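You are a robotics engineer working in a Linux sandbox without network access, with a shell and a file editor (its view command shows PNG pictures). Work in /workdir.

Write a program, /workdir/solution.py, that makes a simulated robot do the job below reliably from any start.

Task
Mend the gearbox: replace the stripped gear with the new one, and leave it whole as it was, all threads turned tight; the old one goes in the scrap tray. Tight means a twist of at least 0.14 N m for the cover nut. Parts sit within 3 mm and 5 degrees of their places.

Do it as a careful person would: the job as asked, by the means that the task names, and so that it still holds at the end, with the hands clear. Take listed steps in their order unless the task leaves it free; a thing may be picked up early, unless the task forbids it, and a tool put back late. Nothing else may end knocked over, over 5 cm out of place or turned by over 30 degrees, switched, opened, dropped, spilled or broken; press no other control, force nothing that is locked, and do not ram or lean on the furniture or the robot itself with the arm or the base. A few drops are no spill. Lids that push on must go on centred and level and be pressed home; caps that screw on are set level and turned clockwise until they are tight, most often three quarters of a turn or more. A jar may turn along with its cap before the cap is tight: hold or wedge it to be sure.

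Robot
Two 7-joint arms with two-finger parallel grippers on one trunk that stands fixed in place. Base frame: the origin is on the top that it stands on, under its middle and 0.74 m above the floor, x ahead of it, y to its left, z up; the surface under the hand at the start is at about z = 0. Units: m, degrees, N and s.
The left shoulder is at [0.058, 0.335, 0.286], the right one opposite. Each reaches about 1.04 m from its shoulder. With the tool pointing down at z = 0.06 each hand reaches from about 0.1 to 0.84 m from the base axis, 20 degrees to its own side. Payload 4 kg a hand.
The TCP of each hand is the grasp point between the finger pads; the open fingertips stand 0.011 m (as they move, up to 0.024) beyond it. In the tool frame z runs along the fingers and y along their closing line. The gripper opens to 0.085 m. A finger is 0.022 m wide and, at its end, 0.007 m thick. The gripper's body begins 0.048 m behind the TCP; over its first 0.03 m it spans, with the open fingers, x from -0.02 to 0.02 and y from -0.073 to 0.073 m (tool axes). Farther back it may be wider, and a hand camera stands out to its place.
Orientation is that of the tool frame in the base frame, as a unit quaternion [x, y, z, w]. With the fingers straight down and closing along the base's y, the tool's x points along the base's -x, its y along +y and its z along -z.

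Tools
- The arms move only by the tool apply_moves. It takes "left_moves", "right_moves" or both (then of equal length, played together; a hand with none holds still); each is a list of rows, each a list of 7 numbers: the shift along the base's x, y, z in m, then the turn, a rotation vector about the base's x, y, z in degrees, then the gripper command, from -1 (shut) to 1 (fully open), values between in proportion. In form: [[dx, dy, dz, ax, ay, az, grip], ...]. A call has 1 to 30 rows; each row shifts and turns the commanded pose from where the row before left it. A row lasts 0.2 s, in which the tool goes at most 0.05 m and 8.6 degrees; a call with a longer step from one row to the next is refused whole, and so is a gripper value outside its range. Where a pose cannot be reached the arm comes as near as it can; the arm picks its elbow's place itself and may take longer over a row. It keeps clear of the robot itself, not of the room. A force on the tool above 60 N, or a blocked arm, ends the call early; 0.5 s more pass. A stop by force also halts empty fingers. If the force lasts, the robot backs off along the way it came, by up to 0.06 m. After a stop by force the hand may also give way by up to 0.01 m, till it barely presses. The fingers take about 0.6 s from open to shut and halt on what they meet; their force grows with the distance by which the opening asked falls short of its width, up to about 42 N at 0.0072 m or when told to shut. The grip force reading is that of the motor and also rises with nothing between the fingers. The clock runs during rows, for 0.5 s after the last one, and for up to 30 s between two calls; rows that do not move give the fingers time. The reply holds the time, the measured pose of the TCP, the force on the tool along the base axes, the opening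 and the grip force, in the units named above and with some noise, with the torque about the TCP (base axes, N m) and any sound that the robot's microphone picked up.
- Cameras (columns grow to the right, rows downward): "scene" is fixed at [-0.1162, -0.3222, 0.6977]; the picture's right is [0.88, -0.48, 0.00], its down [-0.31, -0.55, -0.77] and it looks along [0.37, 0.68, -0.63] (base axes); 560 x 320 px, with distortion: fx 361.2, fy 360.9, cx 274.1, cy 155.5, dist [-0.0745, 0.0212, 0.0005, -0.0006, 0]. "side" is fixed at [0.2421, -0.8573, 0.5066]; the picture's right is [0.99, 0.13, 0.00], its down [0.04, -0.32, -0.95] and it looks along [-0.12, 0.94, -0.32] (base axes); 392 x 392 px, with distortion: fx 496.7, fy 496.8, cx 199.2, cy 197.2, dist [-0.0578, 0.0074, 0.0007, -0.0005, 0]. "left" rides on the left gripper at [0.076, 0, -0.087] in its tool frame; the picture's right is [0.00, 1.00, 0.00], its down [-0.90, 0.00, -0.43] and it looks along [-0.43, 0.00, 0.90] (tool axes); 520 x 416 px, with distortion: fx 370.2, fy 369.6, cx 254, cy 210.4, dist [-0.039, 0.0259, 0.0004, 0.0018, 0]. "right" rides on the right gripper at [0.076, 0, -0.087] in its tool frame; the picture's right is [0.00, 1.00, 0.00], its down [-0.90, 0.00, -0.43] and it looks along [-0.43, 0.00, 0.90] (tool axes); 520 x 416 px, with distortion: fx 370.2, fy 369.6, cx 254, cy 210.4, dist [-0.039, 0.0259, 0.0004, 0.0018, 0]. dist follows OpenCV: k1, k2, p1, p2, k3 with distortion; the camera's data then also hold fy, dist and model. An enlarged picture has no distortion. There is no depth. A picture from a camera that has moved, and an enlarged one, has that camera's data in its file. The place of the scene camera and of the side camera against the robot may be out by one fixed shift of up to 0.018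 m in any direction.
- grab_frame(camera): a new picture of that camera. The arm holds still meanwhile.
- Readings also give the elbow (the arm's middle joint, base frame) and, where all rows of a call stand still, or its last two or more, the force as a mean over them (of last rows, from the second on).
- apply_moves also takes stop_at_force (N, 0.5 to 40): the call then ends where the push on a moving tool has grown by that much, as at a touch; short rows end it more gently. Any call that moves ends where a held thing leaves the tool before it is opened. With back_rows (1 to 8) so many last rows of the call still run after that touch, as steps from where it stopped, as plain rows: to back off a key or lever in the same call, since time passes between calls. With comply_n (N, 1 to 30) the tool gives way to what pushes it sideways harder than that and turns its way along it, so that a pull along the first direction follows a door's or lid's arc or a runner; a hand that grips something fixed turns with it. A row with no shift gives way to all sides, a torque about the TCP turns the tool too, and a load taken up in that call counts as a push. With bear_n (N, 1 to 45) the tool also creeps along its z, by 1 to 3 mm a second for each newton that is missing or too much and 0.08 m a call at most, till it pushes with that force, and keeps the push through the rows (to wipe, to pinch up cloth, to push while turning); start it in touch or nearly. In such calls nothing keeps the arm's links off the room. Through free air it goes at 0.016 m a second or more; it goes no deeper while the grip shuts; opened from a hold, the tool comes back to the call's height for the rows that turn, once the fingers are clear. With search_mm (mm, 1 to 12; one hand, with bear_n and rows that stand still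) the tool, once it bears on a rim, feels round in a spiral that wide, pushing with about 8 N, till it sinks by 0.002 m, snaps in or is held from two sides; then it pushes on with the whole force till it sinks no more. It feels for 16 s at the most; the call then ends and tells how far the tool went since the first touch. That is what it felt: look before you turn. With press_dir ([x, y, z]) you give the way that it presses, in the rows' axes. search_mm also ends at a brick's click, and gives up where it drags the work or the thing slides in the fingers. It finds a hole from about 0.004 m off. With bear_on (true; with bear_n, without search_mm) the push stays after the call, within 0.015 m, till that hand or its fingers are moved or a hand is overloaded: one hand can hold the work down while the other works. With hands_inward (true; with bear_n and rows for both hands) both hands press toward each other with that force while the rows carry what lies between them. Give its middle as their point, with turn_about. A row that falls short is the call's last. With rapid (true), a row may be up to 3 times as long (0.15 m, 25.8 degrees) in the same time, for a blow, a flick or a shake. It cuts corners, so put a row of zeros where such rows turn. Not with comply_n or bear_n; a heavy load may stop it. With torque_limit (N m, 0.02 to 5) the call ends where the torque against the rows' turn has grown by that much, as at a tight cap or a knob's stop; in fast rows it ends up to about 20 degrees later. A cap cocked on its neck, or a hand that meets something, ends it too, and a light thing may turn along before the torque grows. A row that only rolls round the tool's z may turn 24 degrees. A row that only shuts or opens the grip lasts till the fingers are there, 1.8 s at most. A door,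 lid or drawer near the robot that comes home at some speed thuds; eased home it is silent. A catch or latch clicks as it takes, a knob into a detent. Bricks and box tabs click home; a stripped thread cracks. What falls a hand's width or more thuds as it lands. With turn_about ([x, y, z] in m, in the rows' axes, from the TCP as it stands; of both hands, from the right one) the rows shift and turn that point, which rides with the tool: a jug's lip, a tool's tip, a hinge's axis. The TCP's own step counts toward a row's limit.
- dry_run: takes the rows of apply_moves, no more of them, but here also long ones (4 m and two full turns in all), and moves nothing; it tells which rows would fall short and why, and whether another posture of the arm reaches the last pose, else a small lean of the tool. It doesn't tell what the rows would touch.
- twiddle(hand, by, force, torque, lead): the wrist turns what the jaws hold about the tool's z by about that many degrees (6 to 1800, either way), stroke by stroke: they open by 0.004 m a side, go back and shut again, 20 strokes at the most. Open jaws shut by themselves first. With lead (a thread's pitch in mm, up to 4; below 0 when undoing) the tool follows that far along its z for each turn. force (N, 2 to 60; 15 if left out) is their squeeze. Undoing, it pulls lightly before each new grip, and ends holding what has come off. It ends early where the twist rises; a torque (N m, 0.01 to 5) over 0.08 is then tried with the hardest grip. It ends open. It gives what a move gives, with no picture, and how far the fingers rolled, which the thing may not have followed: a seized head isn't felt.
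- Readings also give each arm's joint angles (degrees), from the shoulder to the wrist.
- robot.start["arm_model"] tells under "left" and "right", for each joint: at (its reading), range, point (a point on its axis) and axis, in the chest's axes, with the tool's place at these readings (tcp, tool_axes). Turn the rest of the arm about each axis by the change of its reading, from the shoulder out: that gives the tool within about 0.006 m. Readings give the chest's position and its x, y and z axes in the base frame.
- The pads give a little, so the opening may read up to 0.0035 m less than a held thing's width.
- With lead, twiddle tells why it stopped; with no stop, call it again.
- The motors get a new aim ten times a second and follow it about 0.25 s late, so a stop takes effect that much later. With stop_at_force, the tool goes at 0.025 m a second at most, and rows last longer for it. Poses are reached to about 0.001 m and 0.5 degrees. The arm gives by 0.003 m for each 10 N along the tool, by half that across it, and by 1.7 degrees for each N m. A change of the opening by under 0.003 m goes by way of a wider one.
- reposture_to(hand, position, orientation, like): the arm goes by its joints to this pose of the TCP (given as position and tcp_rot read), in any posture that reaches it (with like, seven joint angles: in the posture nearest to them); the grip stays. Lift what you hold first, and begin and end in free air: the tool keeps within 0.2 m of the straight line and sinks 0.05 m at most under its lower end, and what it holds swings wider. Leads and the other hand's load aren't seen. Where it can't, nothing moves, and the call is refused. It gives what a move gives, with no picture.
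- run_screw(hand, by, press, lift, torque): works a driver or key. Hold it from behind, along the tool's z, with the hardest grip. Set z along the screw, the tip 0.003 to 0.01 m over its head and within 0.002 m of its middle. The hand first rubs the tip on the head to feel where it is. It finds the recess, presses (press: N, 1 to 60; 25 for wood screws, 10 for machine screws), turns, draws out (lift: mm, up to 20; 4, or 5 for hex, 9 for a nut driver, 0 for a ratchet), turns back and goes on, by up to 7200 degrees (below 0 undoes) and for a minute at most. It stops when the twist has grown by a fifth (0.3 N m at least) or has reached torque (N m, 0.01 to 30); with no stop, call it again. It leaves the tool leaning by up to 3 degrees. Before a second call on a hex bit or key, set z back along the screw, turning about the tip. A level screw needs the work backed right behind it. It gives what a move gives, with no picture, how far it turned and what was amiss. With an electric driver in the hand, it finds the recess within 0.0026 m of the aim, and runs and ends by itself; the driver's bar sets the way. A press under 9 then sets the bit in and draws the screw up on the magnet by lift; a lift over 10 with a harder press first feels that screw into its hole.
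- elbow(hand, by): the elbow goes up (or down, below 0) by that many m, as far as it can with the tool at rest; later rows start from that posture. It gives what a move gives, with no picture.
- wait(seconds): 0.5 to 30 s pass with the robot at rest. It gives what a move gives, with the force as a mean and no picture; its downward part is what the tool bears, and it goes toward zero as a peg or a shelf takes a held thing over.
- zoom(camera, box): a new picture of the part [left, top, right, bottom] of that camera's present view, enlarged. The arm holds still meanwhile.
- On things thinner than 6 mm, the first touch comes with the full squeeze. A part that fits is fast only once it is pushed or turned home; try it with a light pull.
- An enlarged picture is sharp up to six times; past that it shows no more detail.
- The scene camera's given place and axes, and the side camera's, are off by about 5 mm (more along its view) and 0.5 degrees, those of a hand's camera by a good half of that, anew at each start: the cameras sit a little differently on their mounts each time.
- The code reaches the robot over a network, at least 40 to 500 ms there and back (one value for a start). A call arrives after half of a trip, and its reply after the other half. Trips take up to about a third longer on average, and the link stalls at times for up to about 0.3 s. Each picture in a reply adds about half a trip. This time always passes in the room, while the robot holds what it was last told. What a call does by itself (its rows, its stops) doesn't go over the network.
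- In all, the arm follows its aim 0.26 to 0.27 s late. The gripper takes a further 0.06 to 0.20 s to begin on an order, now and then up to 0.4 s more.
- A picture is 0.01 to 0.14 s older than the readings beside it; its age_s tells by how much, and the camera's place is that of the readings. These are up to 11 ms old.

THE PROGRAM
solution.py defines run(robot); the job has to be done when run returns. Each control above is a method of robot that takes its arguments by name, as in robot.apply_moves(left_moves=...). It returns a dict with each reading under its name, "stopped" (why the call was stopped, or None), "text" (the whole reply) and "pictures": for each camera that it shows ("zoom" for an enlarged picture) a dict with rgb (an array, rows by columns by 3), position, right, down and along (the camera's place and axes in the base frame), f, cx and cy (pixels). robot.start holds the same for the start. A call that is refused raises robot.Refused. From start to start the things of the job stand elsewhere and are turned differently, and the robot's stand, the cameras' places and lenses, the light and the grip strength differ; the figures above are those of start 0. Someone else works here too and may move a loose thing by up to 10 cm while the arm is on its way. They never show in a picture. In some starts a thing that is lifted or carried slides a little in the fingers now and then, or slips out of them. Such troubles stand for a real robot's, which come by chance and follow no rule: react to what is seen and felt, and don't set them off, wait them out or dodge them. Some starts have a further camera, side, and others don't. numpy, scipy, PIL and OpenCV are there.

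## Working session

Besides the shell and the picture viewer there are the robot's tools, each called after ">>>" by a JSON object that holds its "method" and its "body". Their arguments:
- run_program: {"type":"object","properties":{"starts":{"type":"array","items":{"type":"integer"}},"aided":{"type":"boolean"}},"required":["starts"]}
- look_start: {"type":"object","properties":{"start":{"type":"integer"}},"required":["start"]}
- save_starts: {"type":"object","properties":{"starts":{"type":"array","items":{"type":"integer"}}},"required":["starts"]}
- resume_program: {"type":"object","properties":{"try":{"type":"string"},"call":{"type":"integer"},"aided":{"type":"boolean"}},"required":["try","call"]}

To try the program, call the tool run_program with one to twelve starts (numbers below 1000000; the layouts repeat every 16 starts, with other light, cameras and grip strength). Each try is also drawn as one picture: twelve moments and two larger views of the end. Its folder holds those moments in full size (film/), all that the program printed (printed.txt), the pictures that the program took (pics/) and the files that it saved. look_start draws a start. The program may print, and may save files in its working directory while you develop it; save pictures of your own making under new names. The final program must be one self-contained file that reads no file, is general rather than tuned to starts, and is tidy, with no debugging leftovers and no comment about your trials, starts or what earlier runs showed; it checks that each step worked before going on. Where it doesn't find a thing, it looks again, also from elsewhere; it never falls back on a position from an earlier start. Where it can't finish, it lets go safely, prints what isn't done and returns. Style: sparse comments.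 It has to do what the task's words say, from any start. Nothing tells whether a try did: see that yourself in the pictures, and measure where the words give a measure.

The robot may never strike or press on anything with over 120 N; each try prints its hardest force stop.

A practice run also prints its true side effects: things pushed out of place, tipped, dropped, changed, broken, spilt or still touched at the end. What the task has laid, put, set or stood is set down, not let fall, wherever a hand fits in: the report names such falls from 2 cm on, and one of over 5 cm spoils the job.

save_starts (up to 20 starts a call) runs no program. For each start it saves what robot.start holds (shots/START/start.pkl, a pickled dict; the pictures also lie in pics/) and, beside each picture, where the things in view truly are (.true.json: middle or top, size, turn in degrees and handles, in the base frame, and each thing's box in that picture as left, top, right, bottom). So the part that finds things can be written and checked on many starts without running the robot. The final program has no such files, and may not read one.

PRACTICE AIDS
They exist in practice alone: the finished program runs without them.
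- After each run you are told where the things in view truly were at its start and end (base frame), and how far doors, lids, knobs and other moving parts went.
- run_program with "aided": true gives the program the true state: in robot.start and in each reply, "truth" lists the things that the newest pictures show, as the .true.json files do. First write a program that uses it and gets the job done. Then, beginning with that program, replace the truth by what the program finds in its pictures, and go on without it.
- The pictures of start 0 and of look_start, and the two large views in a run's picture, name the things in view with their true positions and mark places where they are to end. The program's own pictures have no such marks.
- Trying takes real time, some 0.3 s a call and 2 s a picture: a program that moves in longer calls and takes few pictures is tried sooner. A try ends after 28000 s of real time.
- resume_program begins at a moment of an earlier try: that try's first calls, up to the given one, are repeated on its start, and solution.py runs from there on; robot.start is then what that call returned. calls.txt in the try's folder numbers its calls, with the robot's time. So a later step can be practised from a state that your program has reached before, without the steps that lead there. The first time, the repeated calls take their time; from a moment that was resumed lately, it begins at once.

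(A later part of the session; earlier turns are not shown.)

```bash
cd /workdir && tail -c +29001 src/d_job.py
```

```text
      arm.shift(-0.032 * UP, 0.003, stop_at_force=2)
                arm.play([arm.row()] * 4 + [arm.row(shift / 25)] * 25, bear_n=4, comply_n=8, press_dir=[0, 0, -1])
                arm.shift(0.03 * UP)
                self.places[part] = Frame(shift) * frame
                if distance(frame.p[:2], self.places[TRAY].p[:2]) < TRAY.radius + part.radius:
                    self.missing.insert(0, TRAY)
                return True
        return False

    def take_hold(self, part, frame):
        """Notes the part as held; the pads have centred and squared it."""
        held = self.arm.frame.inverse() * frame
        R = turn([0, -bearing(held.R[0, 2], -held.R[2, 2]), 0]) @ DOWN
        if part is COVER and held.R[1, 1] < 0:
            R = R @ turn([0, 0, 180])
        self.load, self.grasp = part, Frame(held(self.hold.contact * UP) * [1, 0, 1] - self.hold.contact * R[:, 2], R)
        self.done.discard(part)
        self.parked.discard(part)
        self.tracks.pop(part, None)

    def pick(self, part):
        arm = self.arm
        note('== pick', part.name)
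        for _ in range(4):
            self.make_room(self.places[part].p)
            if part in self.tracks:
                arm.wait(0.5)
            meeting = arm.time + 19
            planned = self.foresee(part, meeting)
            hover, pose = self.approach(part)
            if not self.look_before(part, meeting):
                raise Trouble(f"the {part.name} is not where it was")
            seen = self.foresee(part, self.arm.time + 4.5)
            off = np.linalg.norm(seen(part.corners) - planned(part.corners), axis=1).max()
            if off < (0.011 if part in self.tracks else 0.005):
                break
        else:
            self.miss(part)
            raise Trouble(f"the {part.name} keeps moving")
        hover = arm.pose_of(seen * planned.inverse() * Frame.of_hand(hover))
        arm.follow([hover])
        arm.settle(hover, 0.001)
        seen = self.foresee(part, self.arm.time + 2.6)
        pose = arm.pose_of(seen * planned.inverse() * Frame.of_hand(pose))
        if arm.follow([pose], 0.005, stop_at_force=4) and part not in self.tracks:
            arm.settle(pose)
        if distance(arm.frame.p, pose[:3]) < 0.0035:
            arm.grip(0.0)
            if abs(arm.width - self.hold.width) < 0.003:
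                self.take_hold(part, seen)
                self.check_grasp(lifted=False)
                if seen.p[2] > 0.03 or self.is_seated(part):
                    return self.draw(0.038)
                return self.ease_out()
            arm.grip(self.hold.opening)
        self.failed_grips.append((part, *pose[3:5]))
        arm.follow([hover], 0.01)
        if part in self.tracks:
            self.miss(part)
        raise Trouble(f"no hold on the {part.name}")

    def ease_out(self):
        """Lifts the load off the bench, and from under the gearbox's overhang."""
        self.draw(0.005)
        ground, body = self.terrain(), self.arm.frame(self.body())
        for shift in np.vstack([ring(radius, 0, 12) for radius in (0, 0.005, 0.01, 0.02, 0.03)]):
            if ground.gap(body + shift + 0.006 * UP, 0.004) > 0:
                self.arm.shift(shift + 0.005 * UP, 0.004, stop_at_force=5)
                break
        self.check_load()

    def lose_load(self, how):
        part, self.load = self.load, None
        self.places[part] = self.arm.frame * self.grasp
        self.miss(part)
        raise Trouble(f"the {part.name} {how}")

    def check_load(self):
        if self.load is not None and self.arm.width < self.hold.width - 0.004:
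            self.lose_load("has slipped out")

    def check_grasp(self, lifted=True):
        """Updates how the load sits in the fingers; false if that cannot be made out."""
        TR.tag = 'held ' + self.load.name
        seen = self.sight.held(self.load, self.grasp, lifted)
        self.grasp = seen or self.grasp
        return seen is not None

    def draw(self, by):
        """Lifts the load clear; if it sticks, it is lowered and let go."""
        arm, top = self.arm, self.arm.pose[2] + by
        for options in ({"stop_at_force": 10}, {"stop_at_force": 15, "comply_n": 2}):
            arm.shift((top - arm.pose[2]) * UP, 0.004, **options)
            self.check_load()
            if arm.pose[2] > top - 0.003:
                return
            arm.play([arm.row()] * 5, comply_n=1)
        arm.shift((top - by - arm.pose[2]) * UP, 0.003, stop_at_force=3)
        arm.grip(self.hold.opening)
        self.lose_load("sticks")

    # Putting down

    @property
    def slant(self):
        """The hand's lean that holds the load upright."""
        return bearing(self.grasp.R[0, 2], -self.grasp.R[2, 2])

    def hold_pose(self, point, yaw, tilt=0.0):
        """The pose that puts the load at the point; the cover is kept square to the yaw."""
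        angles = [yaw, wrap(self.slant + tilt), 0.0]
        if self.load is COVER:
            angles[0] -= wrap(Frame(R=attitude(0, self.slant) @ self.grasp.R).heading, 180)
        pose = np.r_[point - attitude(*angles) @ self.grasp.p, angles]
        return pose + RISE * max(0.0, 0.0008 - Frame.of_hand(pose)(hand_points(self.hold.width))[:, 2].min())

    def ways_to(self, point):
        now = self.arm.pose[3]
        if self.load is COVER:
            yaws = np.arange(-720, 361, 360) + self.box.heading + 180 * (self.grasp.R[1, 1] < 0)
        else:
            yaws = np.arange(-720, 361, 15) + self.box.heading
        yaws = yaws[(yaws > -292) & (yaws < 80)]
        return [(point, yaw, 0) for yaw in sorted(yaws, key=lambda yaw: abs(yaw - now) + abs(yaw + 240) / 2)]

    def free_spots(self):
        """Ways to set the load down on the bench, upright if it can be and else as it would lie."""
        part, ground = self.load, self.terrain()
        for other, frame in self.places.items():
            if other is TRAY:
                ground.add(ground.inside(frame, TRAY_SIZE), TRAY_RIM)
            elif other is not part and other in (NEW_GEAR, NUT):
                ground.add(ground.within(frame(other.middle), other.radius + 0.008), 0.05)
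        for point in self.failed_spots:
            ground.add(ground.within(point, 0.035), 0.05)
        grid = block((0.0, 0.34), (-0.14, 0.48), (0, 0), 0.01)
        grid = grid[(grid[:, 0] > self.arm.left_base[0] + 0.13) | (grid[:, 1] < self.arm.left_base[1])]
        for rest in part.rests:
            options, tried = [], []
            for tilt in {rest, -rest}:
                if strain(wrap(self.slant + tilt)) > 1.15:
                    continue
                for yaw in range(-270, -89 if abs(self.slant) < 30 else 61, 15 if part is COVER else 30):
                    R = attitude(yaw, self.slant + tilt) @ self.grasp.R
                    origin = -(part.corners @ R.T)[:, 2].min() * UP if rest else np.zeros(3)
                    hand = Frame.of_hand(self.hold_pose(origin, yaw, tilt))
                    thing = (hand * self.grasp)(part.points)
                    near = grid[(ground.gap(grid[:, None] + thing, 0.008) > -0.002) & (self.arm.bend(hand, grid) > LEAST_BEND)]
                    points = np.vstack([hand(hand_points(self.hold.opening + 0.01)), thing]) + 0.003 * UP
                    room = sum(ground.gap(near[:, None] + points, margin) > 0 for margin in (0.006, 0.012, 0.018, 0.024))
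                    cost = np.linalg.norm(near - self.box.p, axis=1) - 0.03 * room + abs(yaw - self.arm.pose[3]) * 0.0003
                    cost += 2 * np.maximum(0, 0.2 - np.linalg.norm(near[:, :2] - self.arm.left_base, axis=1))
                    cost += 4 * np.maximum(0, 0.06 - near[:, 0])
                    if rest:
                        cost += 0.15 * self.regrip_blocks(ground, hand * self.grasp, near)
                    options += [(c, yaw, tilt, *spot) for c, spot in zip(cost[room > 0], near[room > 0] + origin)]
            for _, yaw, tilt, *point in sorted(options):
                if all(distance(point, other) > 0.03 or abs(yaw - other_yaw) > 30 for other, other_yaw in tried):
                    tried.append((point, yaw))
                    yield np.array(point), yaw, tilt
                    if len(tried) > 20:
                        break

    def regrip_blocks(self, ground, frame, spots):
        """For a load laid on its side at each of the spots: in how many ways the grip that stands it up is hindered."""
        hold, stem = self.load.holds[0], bearing(frame.R[1, 2], frame.R[0, 2])
        blocks = np.zeros(len(spots))
        for yaw, lean in ((stem, 55), (stem + 180, -35)):
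            pose = self.grip_pose(frame, hold, (yaw, lean, 0)) + 0.01 * RISE
            hand = Frame.of_hand(pose)
            gap = ground.gap(spots[:, None] + hand(hand_points(hold.opening)), 0.008)
            blocks += (gap < 0) | (self.arm.bend(hand, spots) < 2 * LEAST_BEND)
        return blocks

    def bring(self, ways, above):
        """Carries the load over the first of the places that can be reached, and checks how it sits in the fingers."""
        ground = self.terrain()
        fingers = np.vstack([hand_points(self.hold.opening), hand_points(self.hold.width)])
        for way in ways:
            pose = self.hold_pose(*way)
            hover = pose + above * RISE
            hover += RISE * np.clip(0.006 - ground.gap(Frame.of_hand(hover)(self.body()), 0.004), 0, 0.04)
            try:
                arrived = self.admits(ground, pose + 0.001 * RISE, fingers) and self.go(hover, [pose], ground)
            except Trouble:
                if self.load is not None:
                    self.failed_spots.append(way[0])
                raise
            if arrived:
                self.check_grasp()
                return way
        raise NoWay(f"there is no way to put the {self.load.name} down")

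    def lower(self, way, entry):
        """Lowers the load till it rests, letting it find its guide; true if it got all the way down."""
        arm, goal = self.arm, self.hold_pose(*way)
        mouth = goal + (entry + 0.003) * RISE

        def short():
            self.check_load()
            return arm.pose[2] - goal[2]

        if arm.follow([mouth], 0.005, stop_at_force=4):
            arm.settle(mouth, 0.0004)
            arm.shift(-(short() + 0.003) * UP, 0.002, stop_at_force=3)
        if entry:
            arm.play([arm.row()] * 12, bear_n=5, comply_n=1.5, press_dir=[0, 0, -1])
            if max(0.0025, entry / 2) < short() < entry + 0.0025:
                note('SEARCH', 1000 * short())
                arm.play([arm.row()] * 2, bear_n=8, search_mm=4, press_dir=[0, 0, -1])
        note('short', 1000 * short())
        return -0.004 < short() < (0.0028 if entry else 0.0035)

    def release(self, seated=False):
        part, arm = self.load, self.arm
        frame = self.box * Frame(part.seat) if seated else arm.frame * self.grasp
        arm.grip(self.hold.opening)
        self.load = None
        self.register(part, frame)
        arm.shift(0.03 * UP)
        if self.look(part):
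            self.review(part)

    def set_down(self):
        part = self.load
        note('== set down', part.name)
        way = self.bring(self.free_spots(), 0.05)
        if not self.lower(way, 0):
            self.arm.shift(0.03 * UP)
            before = self.grasp
            self.check_grasp()
            if distance(before.p, self.grasp.p) < 0.002 or not self.lower(way, 0):
                self.failed_spots.append(way[0])
                raise Trouble(f"the {part.name} does not come down to the bench")
        self.release()
        if way[2]:
            self.failed_spots.append(way[0])
            self.miss(part)

    def let_go(self):
        """Puts the load down by feel alone."""
        arm, part = self.arm, self.load
        arm.shift(max(0.0, 0.17 - arm.pose[2]) * UP, 0.005, stop_at_force=10)
        with suppress(Trouble):
            poses = (self.hold_pose(*way) for way in self.free_spots())
            any(self.go(np.r_[pose[:2], 0.17, pose[3:]], [pose]) for pose in poses)
        if self.load is not None:
            arm.shift(-arm.pose[2] * UP, 0.005, stop_at_force=3)
            self.load, self.places[part] = None, arm.frame * self.grasp
            self.miss(part)
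        arm.grip(self.hold.opening)
        arm.shift(0.05 * UP, 0.005, stop_at_force=10)

    def put_in(self, host, offset, entry):
        """Puts the load in the tray or in the parked cover, wherever that is by now."""
        note('== put in', host.name)
        for _ in range(4):
            point = self.places[host](offset)
            self.make_room(point)
            way = self.bring(self.ways_to(point), 0.045)
            if not self.look(host):
                raise Trouble(f"the {host.name} is not where it was")
            way = (self.places[host](offset), *way[1:])
            if distance(point, way[0]) < 0.005:
                self.arm.follow([self.hold_pose(*way) + 0.03 * RISE], 0.01)
                if self.lower(way, entry):
                    return self.release()
                self.draw(0.02)
        raise NoWay(f"the {self.load.name} does not go into the {host.name}")

    def seat(self):
        """Puts the load in its place in the gearbox, and keeps hold of it."""
        part, arm = self.load, self.arm
        note('== seat', part.name)
        point = self.box([*part.seat[:2], STUD_TOP - part.entry] if part is NUT else part.seat)
        self.make_room(self.box(NUT.seat))
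        for _ in range(3):
            way = self.bring(self.ways_to(point), 0.016 if part is NUT else 0.045)
            if part is COVER:
                top = self.places[SPINDLE](0.059 * UP) - self.box(SPINDLE.seat)
                over_spindle = self.hold_pose(point + top * [1, 1, 0] + 0.036 * UP, way[1])
                arm.follow([over_spindle])
                arm.settle(over_spindle)
                arm.shift(-0.012 * UP, 0.002, stop_at_force=3)
            if self.lower(way, part.entry):
                return way
            self.draw(max(0.005, self.hold_pose(*way)[2] + 0.04 - arm.pose[2]))
        if part is not NEW_GEAR:
            self.done.discard(ORDER[ORDER.index(part) - 1])
        raise NoWay(f"the {part.name} does not go home")

    # The nut

    def nut_pose(self, foot, yaw):
        """The fingers stay well above the cover, lest they drag it round."""
        return self.grip_pose(Frame([*self.box(NUT.seat)[:2], foot + 0.002]), NUT.holds[0], (yaw, 0, 0), -NUT_OFFSET)

    def reach_nut(self, foot):
        """Brings the open fingers round the nut on its stud; gives the yaws between which they can turn it."""
        arm, self.hold = self.arm, NUT.holds[0]
        self.make_room(self.box(NUT.seat))
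        if distance(arm.frame.p, self.nut_pose(foot, arm.pose[3])[:3]) <= 0.006:
            arm.grip(self.hold.opening)
        else:
            self.spread(self.hold.opening, self.terrain())
            if not any(self.go(self.nut_pose(foot + 0.026, yaw), [self.nut_pose(foot, yaw)]) for yaw in (-210, -180, -240, -135)):
                raise NoWay("the nut is out of reach")
            pose = self.nut_pose(foot, arm.pose[3])
            arm.settle(pose + 0.026 * RISE, 0.001)
            if not arm.follow([pose], 0.005, stop_at_force=4):
                self.miss(NUT)
                raise Trouble("the fingers met something beside the nut")
        now = arm.pose[3]
        low, high = (next((yaw for yaw in yaws if arm.reaches([self.nut_pose(foot, at) for at in np.linspace(now, yaw, 6)])), now)
                     for yaws in (range(-285, int(now), 15), range(max(-90, int(now)), int(now), -15)))
        if high - low < 45:
            raise NoWay("there is no room to turn the nut")
        note('span', low, high)
        return low, min(high, low + 192)

    def regrip_nut(self, foot, yaw):
        """The open fingers turn back above the gear's stem, which stands close by."""
        arm, goal, above = self.arm, self.nut_pose(foot, yaw), self.nut_pose(foot + 0.007, self.arm.pose[3])
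        arm.set_opening(self.hold.opening)
        arm.play([arm.row(), arm.row(above[:3] - arm.frame.p), *arm.stroke(yaw - arm.pose[3], 0), arm.row(-0.007 * UP)])
        arm.settle(goal, 0.0009)
        arm.grip(0.0)
        if abs(arm.width - self.hold.width) > 0.003:
            arm.grip(self.hold.opening)
            self.miss(NUT)
            raise Trouble("no hold on the nut")

    def unscrew(self):
        note('== unscrew')
        arm, foot, turned = self.arm, self.places[NUT].p[2], 0.0
        self.done.discard(NUT)
        low, high = self.reach_nut(foot)
        while turned < 3600:
            self.regrip_nut(foot, low)
            start = arm.pose[3]
            arm.play(arm.stroke(high - start, (high - start) / 360 * PITCH, 12 if turned else 8))
            angle = max(arm.pose[3] - start, 10)
            turned, foot = turned + angle, min(foot + angle / 360 * PITCH, STUD_TOP - NUT.entry)
            self.places[NUT] = self.box * Frame([*NUT.seat[:2], foot])
            gripped = arm.frame
            arm.shift(0.006 * UP, 0.001, stop_at_force=4)
            if arm.pose[2] > gripped.p[2] + 0.004 or arm.width < self.hold.width - 0.004:
                note('turned', turned)
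                self.take_hold(NUT, arm.frame * gripped.inverse() * self.places[NUT])
                return self.draw(0.008)
        raise Trouble("the nut does not come off")

    def run_down(self, low, high):
        """Screws the nut on till it meets the cover."""
        arm, foot, turned, jams = self.arm, self.places[NUT].p[2], 0.0, 0
        while turned < 3600 and jams < 3:
            self.regrip_nut(foot, high)
            start = arm.pose[3]
            if turned < 350 and foot > NUT.seat[2] + 0.004:
                arm.play(arm.stroke(low - start, 0, 8), bear_n=4, comply_n=2)
            else:
                arm.play(arm.stroke(low - start, (low - start) / 360 * PITCH), torque_limit=0.08)
            angle = max(start - arm.pose[3], 10)
            turned, foot = turned + angle, max(foot - angle / 360 * PITCH, NUT.seat[2])
            self.places[NUT] = self.box * Frame([*NUT.seat[:2], foot])
            if arm.stopped:
                if self.nut_gap() < 0.002:
                    return True
                jams += 1
        return False

    def nut_gap(self):
        TR.tag = 'gap nut'
        seat = self.box * Frame(NUT.seat)
        views = self.sight.close_up(NUT, seat, 0.015)
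        fits = [align(NUT.shape, seat * Frame(gap * UP), views, [0.0002, 0.0002, 0.004, 0, 0, 0], Sight.FINE[1:])
                for gap in (0, 0.003, 0.006)]
        frame, score = max(fits, key=lambda fit: fit[1])
        note('nut gap', 1000 * (frame.p[2] - seat.p[2]), '%.2f' % score, ERR(NUT, frame))
        return frame.p[2] - seat.p[2] if score > 0.4 else math.inf

    def draw_tight(self, low, high):
        """The pads slip on the knurl, yet each stroke draws the nut tighter: the less twist they give, the more strokes."""
        note('== slip')
        arm, twists = self.arm, []
        while len(twists) < 30:
            self.regrip_nut(NUT.seat[2], min(high, (low + high) / 2 + 30))
            arm.play(arm.stroke(-min(60, high - low), 0, 2), torque_limit=MOST_TWIST)
            twists.append(MOST_TWIST if arm.stopped else max(0.0, arm.reply["right_moment"][2]))
            note('twist', arm.reply["right_moment"][2])
            if len(twists) >= 3 and np.square(twists).sum() >= 6 * TIGHT ** 2:
                print(f"The nut was drawn tight in {len(twists)} strokes, the pads slipping at {np.median(twists):.2f} N m.")
                return True
        return False

    def tighten(self):
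        note('== tighten')
        arm = self.arm
        low, high = self.reach_nut(self.places[NUT].p[2])
        if not self.run_down(low, high):
            self.unscrew()
            self.park(NUT)
            self.miss(NUT)
            raise Trouble("the nut does not run down its thread")
        tight = self.draw_tight(low, high)
        arm.grip(self.hold.opening)
        arm.shift(0.045 * UP)
        arm.grip(0.085)
        if not tight:
            raise Trouble("the nut does not come tight")

    def check_closed(self):
        if not any(self.go((*self.box.p[:2], 0.13, yaw, 0, 0)) for yaw in (-270, -225, -180)):
            raise NoWay("the gearbox cannot be looked at")
        if not self.look(COVER) or not self.is_seated(COVER):
            self.done.discard(COVER)
            raise Trouble("the cover has shifted under the nut")
        if self.nut_gap() > 0.0025:
            self.miss(NUT)
            raise Trouble("the nut is not down on the cover")

    # The course of the job

    def take(self, part):
        if self.load not in (None, part):
            self.park(self.load)
        if self.load is None:
            if part is NUT and self.is_seated(NUT):
                self.unscrew()
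            else:
                self.pick(part)

    def park(self, part):
        self.take(part)
        try:
            if part is SPINDLE and COVER in self.parked and self.places[COVER].tilt < 3:
                self.put_in(COVER, (NUT.seat[0], 0, 0.001), SPINDLE.entry)
        except NoWay:
            pass
        if self.load is not None:
            self.set_down()
        self.parked.add(part)

    def install(self, part):
        if part is not NUT or self.load is not None or not self.is_seated(NUT):
            self.take(part)
            if abs(self.slant) > 27:
                return self.park(part)
            try:
                if part is OLD_GEAR:
                    return self.put_in(TRAY, TRAY_FLOOR * UP, 0)
                way = self.seat()
            except NoWay:
                self.park(part)
                raise
            if part is not NUT:
                return self.release(seated=True)
            self.load, self.places[NUT] = None, Frame(way[0])
        self.tighten()
        self.check_closed()
        self.done.add(NUT)

    def step(self):
        if TRAY not in self.places and TRAY not in self.missing:
            return self.survey()
        if self.missing:
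            return self.find(self.missing[0])
        wanted = next(part for part in ORDER if part not in self.done)
        in_box = self.box.inverse()(self.places[OLD_GEAR].p)
        stray = wanted is OLD_GEAR and (np.abs(in_box[:2]) > np.divide(HOUSING_SIZE, 2)).any()
        for part in reversed(ORDER[max(ORDER.index(wanted) + 1, 2):]):
            if part not in self.parked and not stray:
                return self.park(part)
        self.install(wanted)
        if wanted is NUT and self.upset:
            self.upset = False
            self.missing += [TRAY, OLD_GEAR]

    def back_off(self, trouble):
        """After a failed step: up and away, with whatever is still in the fingers."""
        arm = self.arm
        if OLD_GEAR in self.done and TRAY in self.places:
            self.upset |= distance(arm.frame.p[:2], self.places[TRAY].p[:2]) < 0.12
        if self.load is None and arm.width > 0.004:
            arm.grip(max(arm.width + 0.008, 0.0425 * (arm.command + 1)))
        if arm.pose[2] < 0.14:
            arm.shift(0.035 * UP, 0.005, stop_at_force=10)
        if self.load is not None and arm.width > self.hold.width - 0.004 and not self.check_grasp():
            self.let_go()
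        if isinstance(trouble, NoWay):
            if distance(arm.frame.p[:2], arm.left_base) < 0.18:
                arm.left_away(arm.frame.p)
            with suppress(Trouble):
                self.retreat()

    def work(self):
        troubles = 0
        for _ in range(60):
            if len(self.done) == len(ORDER) and not self.missing:
                return
            try:
                self.check_load()
                self.unwind()
                self.step()
            except (Trouble, self.arm.robot.Refused) as trouble:
                print(f"{trouble}.".capitalize()); note('TROUBLE', trouble)
                self.back_off(trouble)
                troubles += 1
                if troubles > 14:
                    break
        raise Stuck("too much has gone wrong")

    def leave(self):
        """Sets down what is still held and takes the hand clear."""
        for _ in range(3):
            try:
                self.check_load()
                if self.load is not None:
                    self.set_down()
            except Trouble as trouble:
                self.back_off(trouble)
        if self.load is not None:
            self.let_go()
        self.arm.shift(max(0.0, 0.22 - self.arm.pose[2]) * UP, 0.02)
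        self.arm.grip(0.085)


def run(robot):
    job = Job(robot)
    try:
        job.work()
        print("The gearbox is mended.")
    except Exception as reason:
        note(traceback.format_exc())
        print(f"Not finished: {reason}. Not in place: {', '.join(part.name for part in ORDER if part not in job.done)}.")
    job.leave()
```

View /workdir/runs/058_start124/film.png

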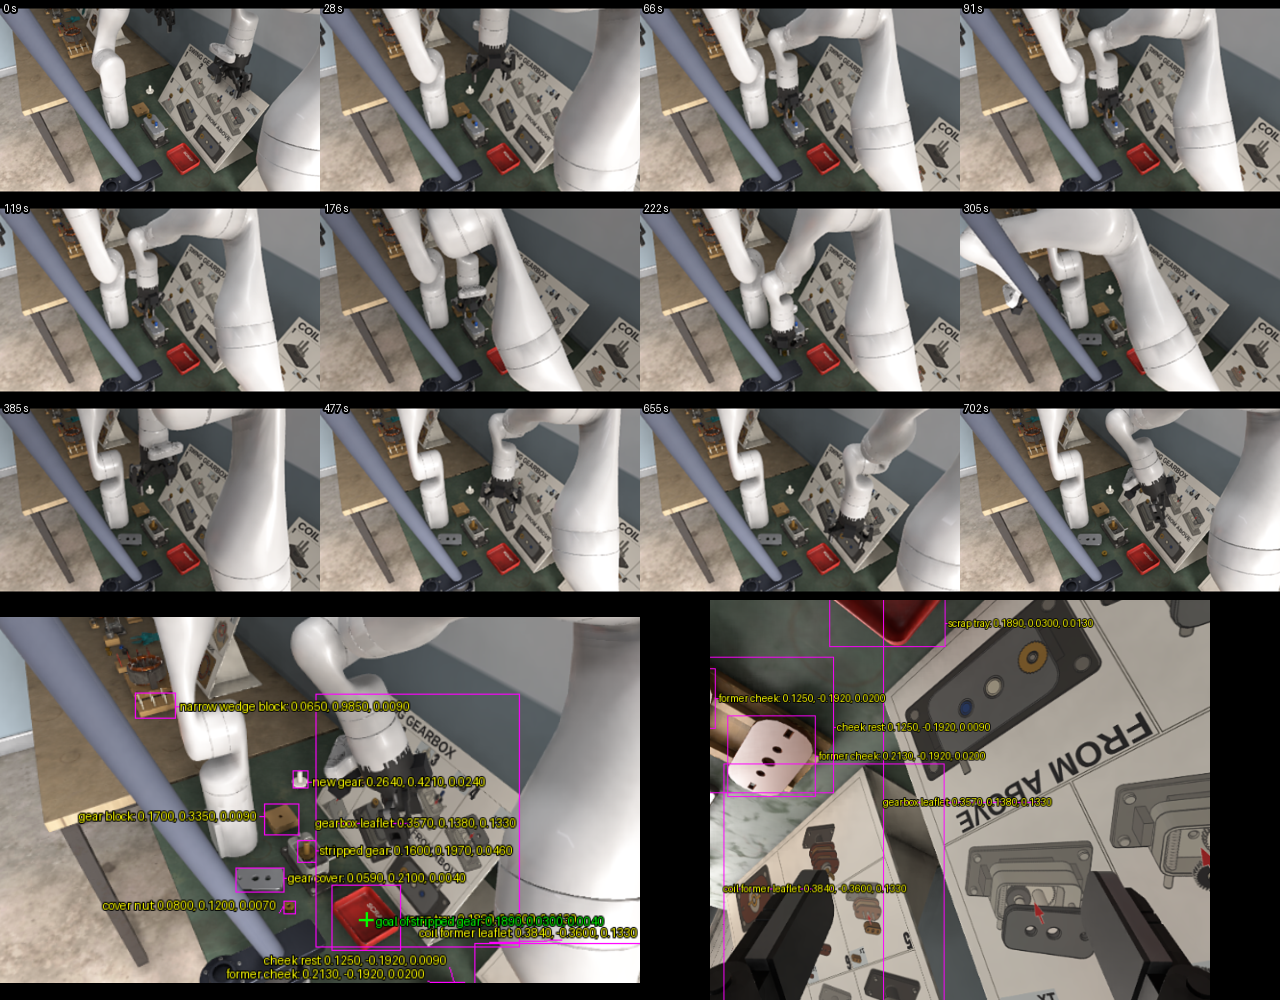

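```bash
cd /workdir && ls dev; cat dev/build.sh; cat dev/trace.py 2>/dev/null | head -120; cat dev/pv.py; cat dev/lg.sh; ls runs/058_start124 runs/058_start124/pics | head -30
```

```text
base.py
build.sh
col1.py
creep.py
e1.py
e10.py
e11.py
e12.py
e13.py
e14.py
e15.py
e16.py
e17.py
e18.py
e19.py
e2.py
e20.py
e21.py
e22.py
e3.py
e4.py
e5.py
e6.py
e7.py
e8.py
e9.py
ed.py
final.py
job0.py
last.py
lg.sh
lg2.sh
lib0.py
mk.sh
mkres.py
mont.py
motion0.py
off.py
off2.py
pk.py
pv.py
s1.py
shapes.py
sight_aided.py
st.py
t1.py
t10.py
t11.py
t12.py
t13.py
t14.py
t15.py
t16.py
t17.py
t18.py
t18.sh
t19.py
t2.py
t20.py
t21.py
t22.py
t23.py
t24.py
t25.py
t26.py
t27.py
t28.py
t29.py
t3.py
t30.py
t31.py
t32.py
t33.py
t34.py
t4.py
t5.py
t6.py
t7.py
t8.py
t9.py
trace.py
trace2.py
unused.py
view.py
x1.py
x10.py
x2.py
x3.py
x4.py
x5.py
x6.py
x7.py
x8.py
x9.py
#!/bin/bash
cd /workdir; cat src/a_base.py src/b_view.py src/c_sight.py src/d_job.py $@ dev/trace2.py dev/trace.py > solution.py; python3 -m py_compile solution.py


import pickle, time, traceback
NAMES = {'cover nut': 'nut', 'gear cover': 'cover', 'clutch spindle': 'spindle', 'stripped gear': 'stripped gear', 'new gear': 'new gear', 'scrap tray': 'tray'}
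class Traced:
    def __init__(self, robot):
        self._r = robot; self.start = robot.start; self.Refused = robot.Refused; self.truth = {}; self.n = 0
        self.f = open('log.txt', 'w'); self.jf = open('joints.txt', 'w'); self.pf = open('pics.pkl', 'wb'); self.shown = {}; self.tag = ''; self.last = robot.start
        self._upd(robot.start)
    def _upd(self, r):
        t = r.get('truth') or []
        for x in (t['things'] if isinstance(t, dict) else t):
            if 'centre' in x: self.truth[NAMES.get(x['name'], x['name'])] = x
    def note(self, *a):
        self.f.write('# ' + ' '.join(str(np.round(x, 4).tolist()) if isinstance(x, (np.ndarray, float)) else str(x) for x in a) + '\n'); self.f.flush()
    def __getattr__(self, name):
        fn = getattr(self._r, name)
        def call(**k):
            self.n += 1
            try: r = fn(**k)
            except self.Refused as e:
                self.f.write('%d %s REFUSED %s\n' % (self.n, name, str(e)[:200])); raise
            self._upd(r)
            if name == 'dry_run':
                self.f.write('%d dry %s\n' % (self.n, 'no %d: ' % len(k['right_moves']) + r['text'].replace('\n', ' | ')[:300] if 'fall short' in r['text'] else 'ok')); return r
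            if name in ('grab_frame', 'zoom'):
                p = dict(r['pictures']['zoom' if name == 'zoom' else k['camera']]); p['png'] = cv2.imencode('.png', p.pop('rgb'))[1]
                p.update(n=self.n, tag=self.tag, cam=k['camera'], truth=dict(self.truth), tcp=self.last['right_position'], quat=self.last['right_tcp_rot'], w=self.last['right_grip_width'])
                pickle.dump(p, self.pf); self.pf.flush(); self.f.write('%d pic %s\n' % (self.n, self.tag)); return r
            self.last = r
            R = Rotation.from_quat(r['right_tcp_rot']).as_matrix(); g = r['right_joint angles'][6] - 100
            ch = ''
            for n_, x in self.truth.items():
                v = (x['centre'], x['yaw'], x['tilt'])
                if self.shown.get(n_) != v:
                    self.shown[n_] = v; ch += ' %s%s y%.0f t%.0f' % (n_[:5], [round(c * 1000) for c in x['centre']], x['yaw'], x['tilt'])
            extra = ' | '.join(x for x in r['text'].split('\n') if x.strip() and not x.startswith(('left_', 'right_', 'chest', 'time_s', 'truth', 'right joints', 'left joints')))
            ch = ' E%s' % [round(c * 100) for c in r['right_elbow']] + ch
            self.jf.write(repr((self.n, name, r['right_joint angles'], r['right_elbow'], r['right_position'], r['right_tcp_rot'], k.get('right_moves'))) + '\n'); self.jf.flush()
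            self.f.write('%d %s t%.1f [%.1f %.1f %.1f] y%.1f l%.1f F%s M%s w%.1f g%.0f %s%s %s\n' % (self.n, name[:3] + (str(len(k['right_moves'])) if 'right_moves' in k else ''), r['time_s'], *[c * 1000 for c in r['right_position']],
                g + wrap(math.degrees(math.atan2(-R[0, 1], R[1, 1])) - g), math.degrees(math.atan2(R[2, 0], -R[2, 2])), r['right_contact_force'], r['right_moment'], r['right_grip_width'] * 1000, r['right_grasp_force'],
                ','.join('%s=%s' % (a[:4], b) for a, b in k.items() if a not in ('right_moves', 'hand', 'position', 'orientation', 'like')), ch, extra[:260])); self.f.flush()
            return r
        return call

_run = run
def run(robot):
    global TR
    TR = Traced(robot); t0 = time.time()
    try: _run(TR)
    except Exception:
        TR.note(traceback.format_exc()); print(traceback.format_exc()[-900:])
    print('sim %.0f s, real %.0f s, %d calls' % (TR.last['time_s'], time.time() - t0, TR.n))
def note(*a): TR.note(*a)
import sys, pickle, glob, cv2, numpy as np
def load(run):
    out=[]
    with open(f'/workdir/runs/{run}/pics.pkl','rb') as f:
        while True:
            try: p=pickle.load(f)
            except Exception: break
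            out.append(p)
    return out
def rgb(p): return cv2.imdecode(p['png'],cv2.IMREAD_COLOR)
def sheet(ims, cols, w, path='/workdir/tmp/a.png', labels=None):
    h=int(w*0.8); rows=(len(ims)+cols-1)//cols
    S=np.zeros((rows*h,cols*w,3),np.uint8)
    for i,im in enumerate(ims):
        if im.ndim==2: im=np.dstack([im]*3)
        s=min(w/im.shape[1],h/im.shape[0]); im=cv2.resize(im,None,fx=s,fy=s,interpolation=cv2.INTER_AREA)[:h,:w]
        im=np.ascontiguousarray(im)
        if labels: cv2.putText(im,str(labels[i]),(3,13),0,0.42,(255,255,0),1)
        S[i//cols*h:i//cols*h+im.shape[0], i%cols*w:i%cols*w+im.shape[1]]=im
    cv2.imwrite(path,S[...,::-1])
if __name__=='__main__':
    cols,w=int(sys.argv[1]),int(sys.argv[2]); ims=[];lab=[]
    for d in sorted(glob.glob('/workdir/runs/'+sys.argv[3])):
        run=d.split('/')[-1]
        for p in load(run):
            if len(sys.argv)==4 or any(a==str(p['n']) or (not a.isdigit() and p['tag'].startswith(a)) for a in sys.argv[4:]):
                ims.append(rgb(p)); lab.append(f"{run[4:].replace('start','s')} {p['n']} {p['tag']}")
    sheet(ims,cols,w,labels=lab); print(len(ims))
#!/bin/bash
# lg.sh run from to : compact log
awk -v a=$2 -v b=$3 '{ if ($1+0>0) n=$1+0; if (n>=a && n<=b) print }' /workdir/runs/$1/log.txt | sed -E 's/right hand out of reach, approached as far as the arm can/OOR/; s/stopped in row ([0-9]+) \(right hand\): /S\1 /; s/the force on the tool changed by as much as was asked/force/; s/; the commanded pose.*//; s/right hand would fall short: row [0-9, ]+//; s/stops so far: [0-9]+//; s/the arm would meet //; s/; (no clear|another) posture.*//; s/ \(1 is at the shoulder\)//' | awk '{ if ($2=="dry") { d++; if (d<=2) print } else { if (d>2) print "  ..." d " dry"; d=0; print } }' | cut -c1-${4:-190}
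runs/058_start124:
calls.txt
film
film.png
pics
printed.txt
solution.py

runs/058_start124/pics:
000_left.json
000_left.png
000_right.json
000_right.png
000_scene.json
000_scene.png
000_side.json
000_side.png
009_right.json
009_right.png
013_right.json
013_right.png
017_right.json
017_right.png
022_right.json
022_right.png
025_zoom.json
025_zoom.png
029_zoom.json
029_zoom.png
034_zoom.json
```

```bash
cd /workdir && dev/build.sh && cat dev/trace2.py | head -40; for s in 124 127 132 135; do echo == $s; wc -l runs/058_start$s/calls.txt; done; sed -n 1,12p runs/058_start124/calls.txt | cut -c1-200; cat dev/mkres.py | head -60
```

```text
def ERR(part, frame):
    x = TR.truth.get(NAMES.get(part.name, part.name))
    if x is None: return 'at %s t%.0f h%.1f' % (np.round(1000 * frame(part.middle), 1).tolist(), frame.tilt, frame.heading)
    h = part.corners[:, 2].max()
    return 'err %s t%.0f/%.0f' % (np.round(1000 * (frame([0, 0, h / 2]) - x['centre']), 1).tolist(), frame.tilt, x['tilt'])
== 124
451 runs/058_start124/calls.txt
== 127
263 runs/058_start127/calls.txt
== 132
1038 runs/058_start132/calls.txt
== 135
1372 runs/058_start135/calls.txt
1 3.6 s reposture_to
2 6.2 s reposture_to
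3 8.8 s reposture_to
4 9.1 s dry_run
5 12.1 s apply_moves
6 15.7 s apply_moves
7 15.9 s grab_frame
8 16.4 s dry_run
9 18.7 s apply_moves
10 19.0 s grab_frame
11 19.4 s dry_run
12 19.6 s dry_run
# builds dev/x3.py: resume states for earlier tries. cases: (run, part, call)
exec(open('/workdir/dev/st.py').read().rsplit("\nif __name__",1)[0])
import base64,zlib,re
def build(run,name,call):
    job,tr=job_for(run); pics=[p for p in load(run)]; s=job.sight
    tr=[p for p in pics if p['n']>call][0]['truth']; part=PARTS[name]
    job.places={TRAY:job.places[TRAY]}; job.done=set(); job.parked=set()
    for q in ORDER:
        x=tr[NAMES.get(q.name,q.name)]; h=q.corners[:,2].max()
        job.register(q,Frame.upright(np.array(x['centre'])-h/2*UP,x['yaw']+180))
        if not job.is_home(q) and q is not OLD_GEAR and q is not part: job.parked.add(q)
    if OLD_GEAR not in job.done: job.done=set()
    job.done.discard(part)
    l=[l for l in open(run+'/log.txt') if l.startswith('# calibrated')][-1]
    m=re.match(r'# calibrated \d+ \S+ (\[.*?\]) (\S+)',l); box=Frame.upright(eval(m[1]),float(m[2]))
    t=float([l for l in open(run+'/calls.txt') if l.startswith('%d '%call)][0].split()[1])
    st0=pickle.load(open('/workdir/shots/%d/start.pkl'%(int(run.split('start')[1])%16),'rb'))
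    print(run,call,t,[p.name for p in job.done],[p.name for p in job.parked])
    return t,dict(part=name,bare=np.packbits(job.bare).tobytes(),box=(box.p.tolist(),box.R.tolist()),places={k.name:(v.p.tolist(),v.R.tolist()) for k,v in job.places.items()},
      done=[p.name for p in job.done],parked=[p.name for p in job.parked],mount=s.mount.tolist(),shift=s.shift.tolist(),bench=s.bench.tolist(),model=st0['arm_model'])
cases=eval(sys.argv[1])
out=dict(build('runs/'+r,n,c) for r,n,c in cases)
open('/workdir/dev/x3.py','w').write('''
import base64, zlib, pickle
STATES = pickle.loads(zlib.decompress(base64.b64decode(%r)))
def run(robot):
    st = STATES[min(STATES, key=lambda t: abs(t - robot.start['time_s']))]; P = {p.name: p for p in ORDER + (TRAY,)}
    robot.start = dict(robot.start, arm_model=st['model'], pictures=robot._r.grab_frame(camera='right')['pictures'])
    job = Job(robot); job.arm.set_opening(job.arm.width)
    job.bare = np.unpackbits(np.frombuffer(st['bare'], np.uint8)).reshape(Terrain.SHAPE) > 0
    job.box = Frame(*st['box']); job.places = {P[k]: Frame(*v) for k, v in st['places'].items()}
    job.done = {P[k] for k in st['done']}; job.parked = {P[k] for k in st['parked']}; part = P[st['part']]; job.missing = [part]
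    job.sight.mount[:] = st['mount']; job.sight.shift = np.array(st['shift']); job.sight.bench = np.array(st['bench'])
    job.hold = part.holds[0]
    step = job.step
    def short():
        if (part in job.done or part in job.parked and job.places[part].tilt < 3) and not job.missing: raise Stuck('RECOVERED')
        step()
    job.step = short
    try: job.work(); print('mended')
    except Stuck as e: print(e)
'''%base64.b64encode(zlib.compress(pickle.dumps(out,2))).decode())
```

>>> {"method": "run_program", "body": {"starts": [124,127,132,135], "aided": true}}

```text
start 124: the program ran to its end; ended at 972 s after 649 calls; force stops 0; side effects: none; picture: runs/059_start124/film.png
truly, at the start (base frame, m): new gear middle [0.264, 0.421, 0.024], turned 65.0 degrees; clutch spindle middle [0.16, 0.173, 0.057], turned -90.0 degrees; gear cover middle [0.16, 0.19, 0.058], turned -90.0 degrees; cover nut middle [0.16, 0.228, 0.069], turned -90.0 degrees; stripped gear middle [0.16, 0.197, 0.046], turned -90.0 degrees; scrap tray top [0.189, 0.03, 0.004], turned -87.0 degrees; gearbox leaflet middle [0.357, 0.138, 0.133], turned -92.0 degrees; scrap tray middle [0.189, 0.03, 0.013], turned -87.0 degrees; former cheek middle [0.213, -0.192, 0.02], turned -88.0 degrees; gear block middle [0.17, 0.335, 0.009], turned -90.0 degrees; former cheek middle [0.125, -0.192, 0.02], turned -90.0 degrees; cheek rest middle [0.125, -0.192, 0.009], turned -90.0 degrees
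truly, at the end (base frame, m): new gear middle [0.16, 0.197, 0.046], turned 64.0 degrees; clutch spindle middle [0.16, 0.173, 0.057], turned -90.0 degrees; gear cover middle [0.228, 0.229, 0.004], turned -92.0 degrees; cover nut middle [0.091, 0.121, 0.007], turned -4.0 degrees; stripped gear middle [0.189, 0.03, 0.028], turned -80.0 degrees; scrap tray top [0.189, 0.03, 0.004], turned -87.0 degrees; gearbox leaflet middle [0.357, 0.138, 0.133], turned -92.0 degrees; scrap tray middle [0.189, 0.03, 0.013], turned -87.0 degrees; gear block middle [0.17, 0.335, 0.009], turned -90.0 degrees; former cheek middle [0.213, -0.192, 0.02], turned -88.0 degrees; former cheek middle [0.125, -0.192, 0.02], turned -90.0 degrees; cheek rest middle [0.125, -0.192, 0.009], turned -90.0 degrees
The cover has slipped out.
The cover has slipped out.
The cover had to be drawn into the open.
The cover is out of reach.
The cover is out of reach.
The cover is out of reach.
The cover is out of reach.
The cover is out of reach.
The cover is out of reach.
The cover is out of reach.
The cover is out of reach.
The cover is out of reach.
The cover is out of reach.
The cover is out of reach.
The cover is out of reach.
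Not finished: too much has gone wrong. Not in place: cover, nut.
sim 972 s, real 965 s, 649 calls

start 127: the program ran to its end; ended at 683 s after 355 calls; force stops 0; side effects: none; picture: runs/059_start127/film.png
truly, at the start (base frame, m): new gear middle [0.06, 0.141, 0.024], turned 34.0 degrees; clutch spindle middle [0.16, 0.173, 0.057], turned -90.0 degrees; gear cover middle [0.16, 0.19, 0.058], turned -90.0 degrees; cover nut middle [0.16, 0.228, 0.069], turned -90.0 degrees; stripped gear middle [0.16, 0.197, 0.046], turned -90.0 degrees; scrap tray top [0.13, 0.023, 0.004], turned -67.0 degrees; gearbox leaflet middle [0.362, 0.169, 0.133], turned -96.0 degrees; scrap tray middle [0.13, 0.023, 0.013], turned -67.0 degrees; coil former leaflet middle [0.384, -0.36, 0.133], turned -90.0 degrees; former cheek middle [0.125, -0.192, 0.02], turned -90.0 degrees; gear block middle [0.17, 0.335, 0.009], turned -90.0 degrees; cheek rest middle [0.125, -0.192, 0.009], turned -90.0 degrees
truly, at the end (base frame, m): new gear middle [0.16, 0.197, 0.046], turned 45.0 degrees; clutch spindle middle [0.16, 0.173, 0.057], turned -87.0 degrees; gear cover middle [0.16, 0.19, 0.058], turned -90.0 degrees; cover nut middle [0.16, 0.228, 0.069], turned 32.0 degrees; stripped gear middle [0.13, 0.022, 0.028], turned -90.0 degrees; scrap tray top [0.13, 0.023, 0.004], turned -67.0 degrees; gearbox leaflet middle [0.362, 0.169, 0.133], turned -96.0 degrees; gear block middle [0.17, 0.335, 0.009], turned -90.0 degrees; scrap tray middle [0.13, 0.023, 0.013], turned -67.0 degrees; former cheek middle [0.125, -0.192, 0.02], turned -90.0 degrees; cheek rest middle [0.125, -0.192, 0.009], turned -90.0 degrees; former cheek middle [0.037, -0.192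, 0.02], turned -92.0 degrees
The nut was drawn tight in 3 strokes, the pads slipping at 0.17 N m.
The gearbox is mended.
sim 683 s, real 716 s, 355 calls

start 132: the program ran to its end; ended at 670 s after 397 calls; force stops 0; side effects: none; picture: runs/059_start132/film.png
truly, at the start (base frame, m): clutch spindle middle [0.16, 0.173, 0.057], turned -90.0 degrees; gear cover middle [0.16, 0.19, 0.058], turned -90.0 degrees; cover nut middle [0.16, 0.228, 0.069], turned -90.0 degrees; scrap tray top [0.123, 0.037, 0.004], turned -91.0 degrees; gearbox leaflet middle [0.36, 0.206, 0.133], turned -85.0 degrees; scrap tray middle [0.123, 0.037, 0.013], turned -91.0 degrees; former cheek middle [0.213, -0.192, 0.02], turned -88.0 degrees
truly, at the end (base frame, m): new gear middle [0.16, 0.197, 0.046], turned 2.0 degrees; clutch spindle middle [0.16, 0.172, 0.057], turned -91.0 degrees; gear cover middle [0.159, 0.19, 0.058], turned -90.0 degrees; cover nut middle [0.16, 0.228, 0.069], turned 35.0 degrees; stripped gear middle [0.124, 0.038, 0.028], turned -89.0 degrees; scrap tray top [0.123, 0.037, 0.004], turned -91.0 degrees; gearbox leaflet middle [0.36, 0.206, 0.133], turned -85.0 degrees; gear block middle [0.17, 0.335, 0.009], turned -90.0 degrees; scrap tray middle [0.123, 0.037, 0.013], turned -91.0 degrees; former cheek middle [0.125, -0.192, 0.02], turned -90.0 degrees; former cheek middle [0.213, -0.192, 0.02], turned -88.0 degrees; cheek rest middle [0.125, -0.192, 0.009], turned -90.0 degrees; former cheek middle [0.037, -0.192, 0.02], turned -92.0 degrees
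The nut was drawn tight in 9 strokes, the pads slipping at 0.11 N m.
The gearbox is mended.
sim 670 s, real 749 s, 397 calls

start 135: the program ran to its end; ended at 724 s after 477 calls; force stops 0; side effects: none; picture: runs/059_start135/film.png
truly, at the start (base frame, m): new gear middle [0.085, 0.101, 0.024], turned -32.0 degrees; clutch spindle middle [0.16, 0.173, 0.057], turned -90.0 degrees; gear cover middle [0.16, 0.19, 0.058], turned -90.0 degrees; cover nut middle [0.16, 0.228, 0.069], turned -90.0 degrees; stripped gear middle [0.16, 0.197, 0.046], turned -90.0 degrees; scrap tray top [0.168, -0.001, 0.004], turned -79.0 degrees; gearbox leaflet middle [0.379, 0.157, 0.133], turned -90.0 degrees; scrap tray middle [0.168, -0.001, 0.013], turned -79.0 degrees; former cheek middle [0.213, -0.192, 0.02], turned -88.0 degrees
truly, at the end (base frame, m): new gear middle [0.16, 0.197, 0.046], turned -23.0 degrees; clutch spindle middle [0.16, 0.173, 0.057], turned -93.0 degrees; gear cover middle [0.16, 0.19, 0.058], turned -90.0 degrees; cover nut middle [0.16, 0.228, 0.069], turned 37.0 degrees; stripped gear middle [0.167, -0.001, 0.028], turned -90.0 degrees; scrap tray top [0.168, -0.001, 0.004], turned -79.0 degrees; gearbox leaflet middle [0.379, 0.157, 0.133], turned -90.0 degrees; gear block middle [0.17, 0.335, 0.009], turned -90.0 degrees; scrap tray middle [0.168, -0.001, 0.013], turned -79.0 degrees; former cheek middle [0.125, -0.192, 0.02], turned -90.0 degrees; former cheek middle [0.213, -0.192, 0.02], turned -88.0 degrees; cheek rest middle [0.125, -0.192, 0.009], turned -90.0 degrees; former cheek middle [0.037, -0.192, 0.02], turned -92.0 degrees
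The spindle has slipped out.
The nut was drawn tight in 5 strokes, the pads slipping at 0.17 N m.
The gearbox is mended.
sim 724 s, real 791 s, 477 calls
```

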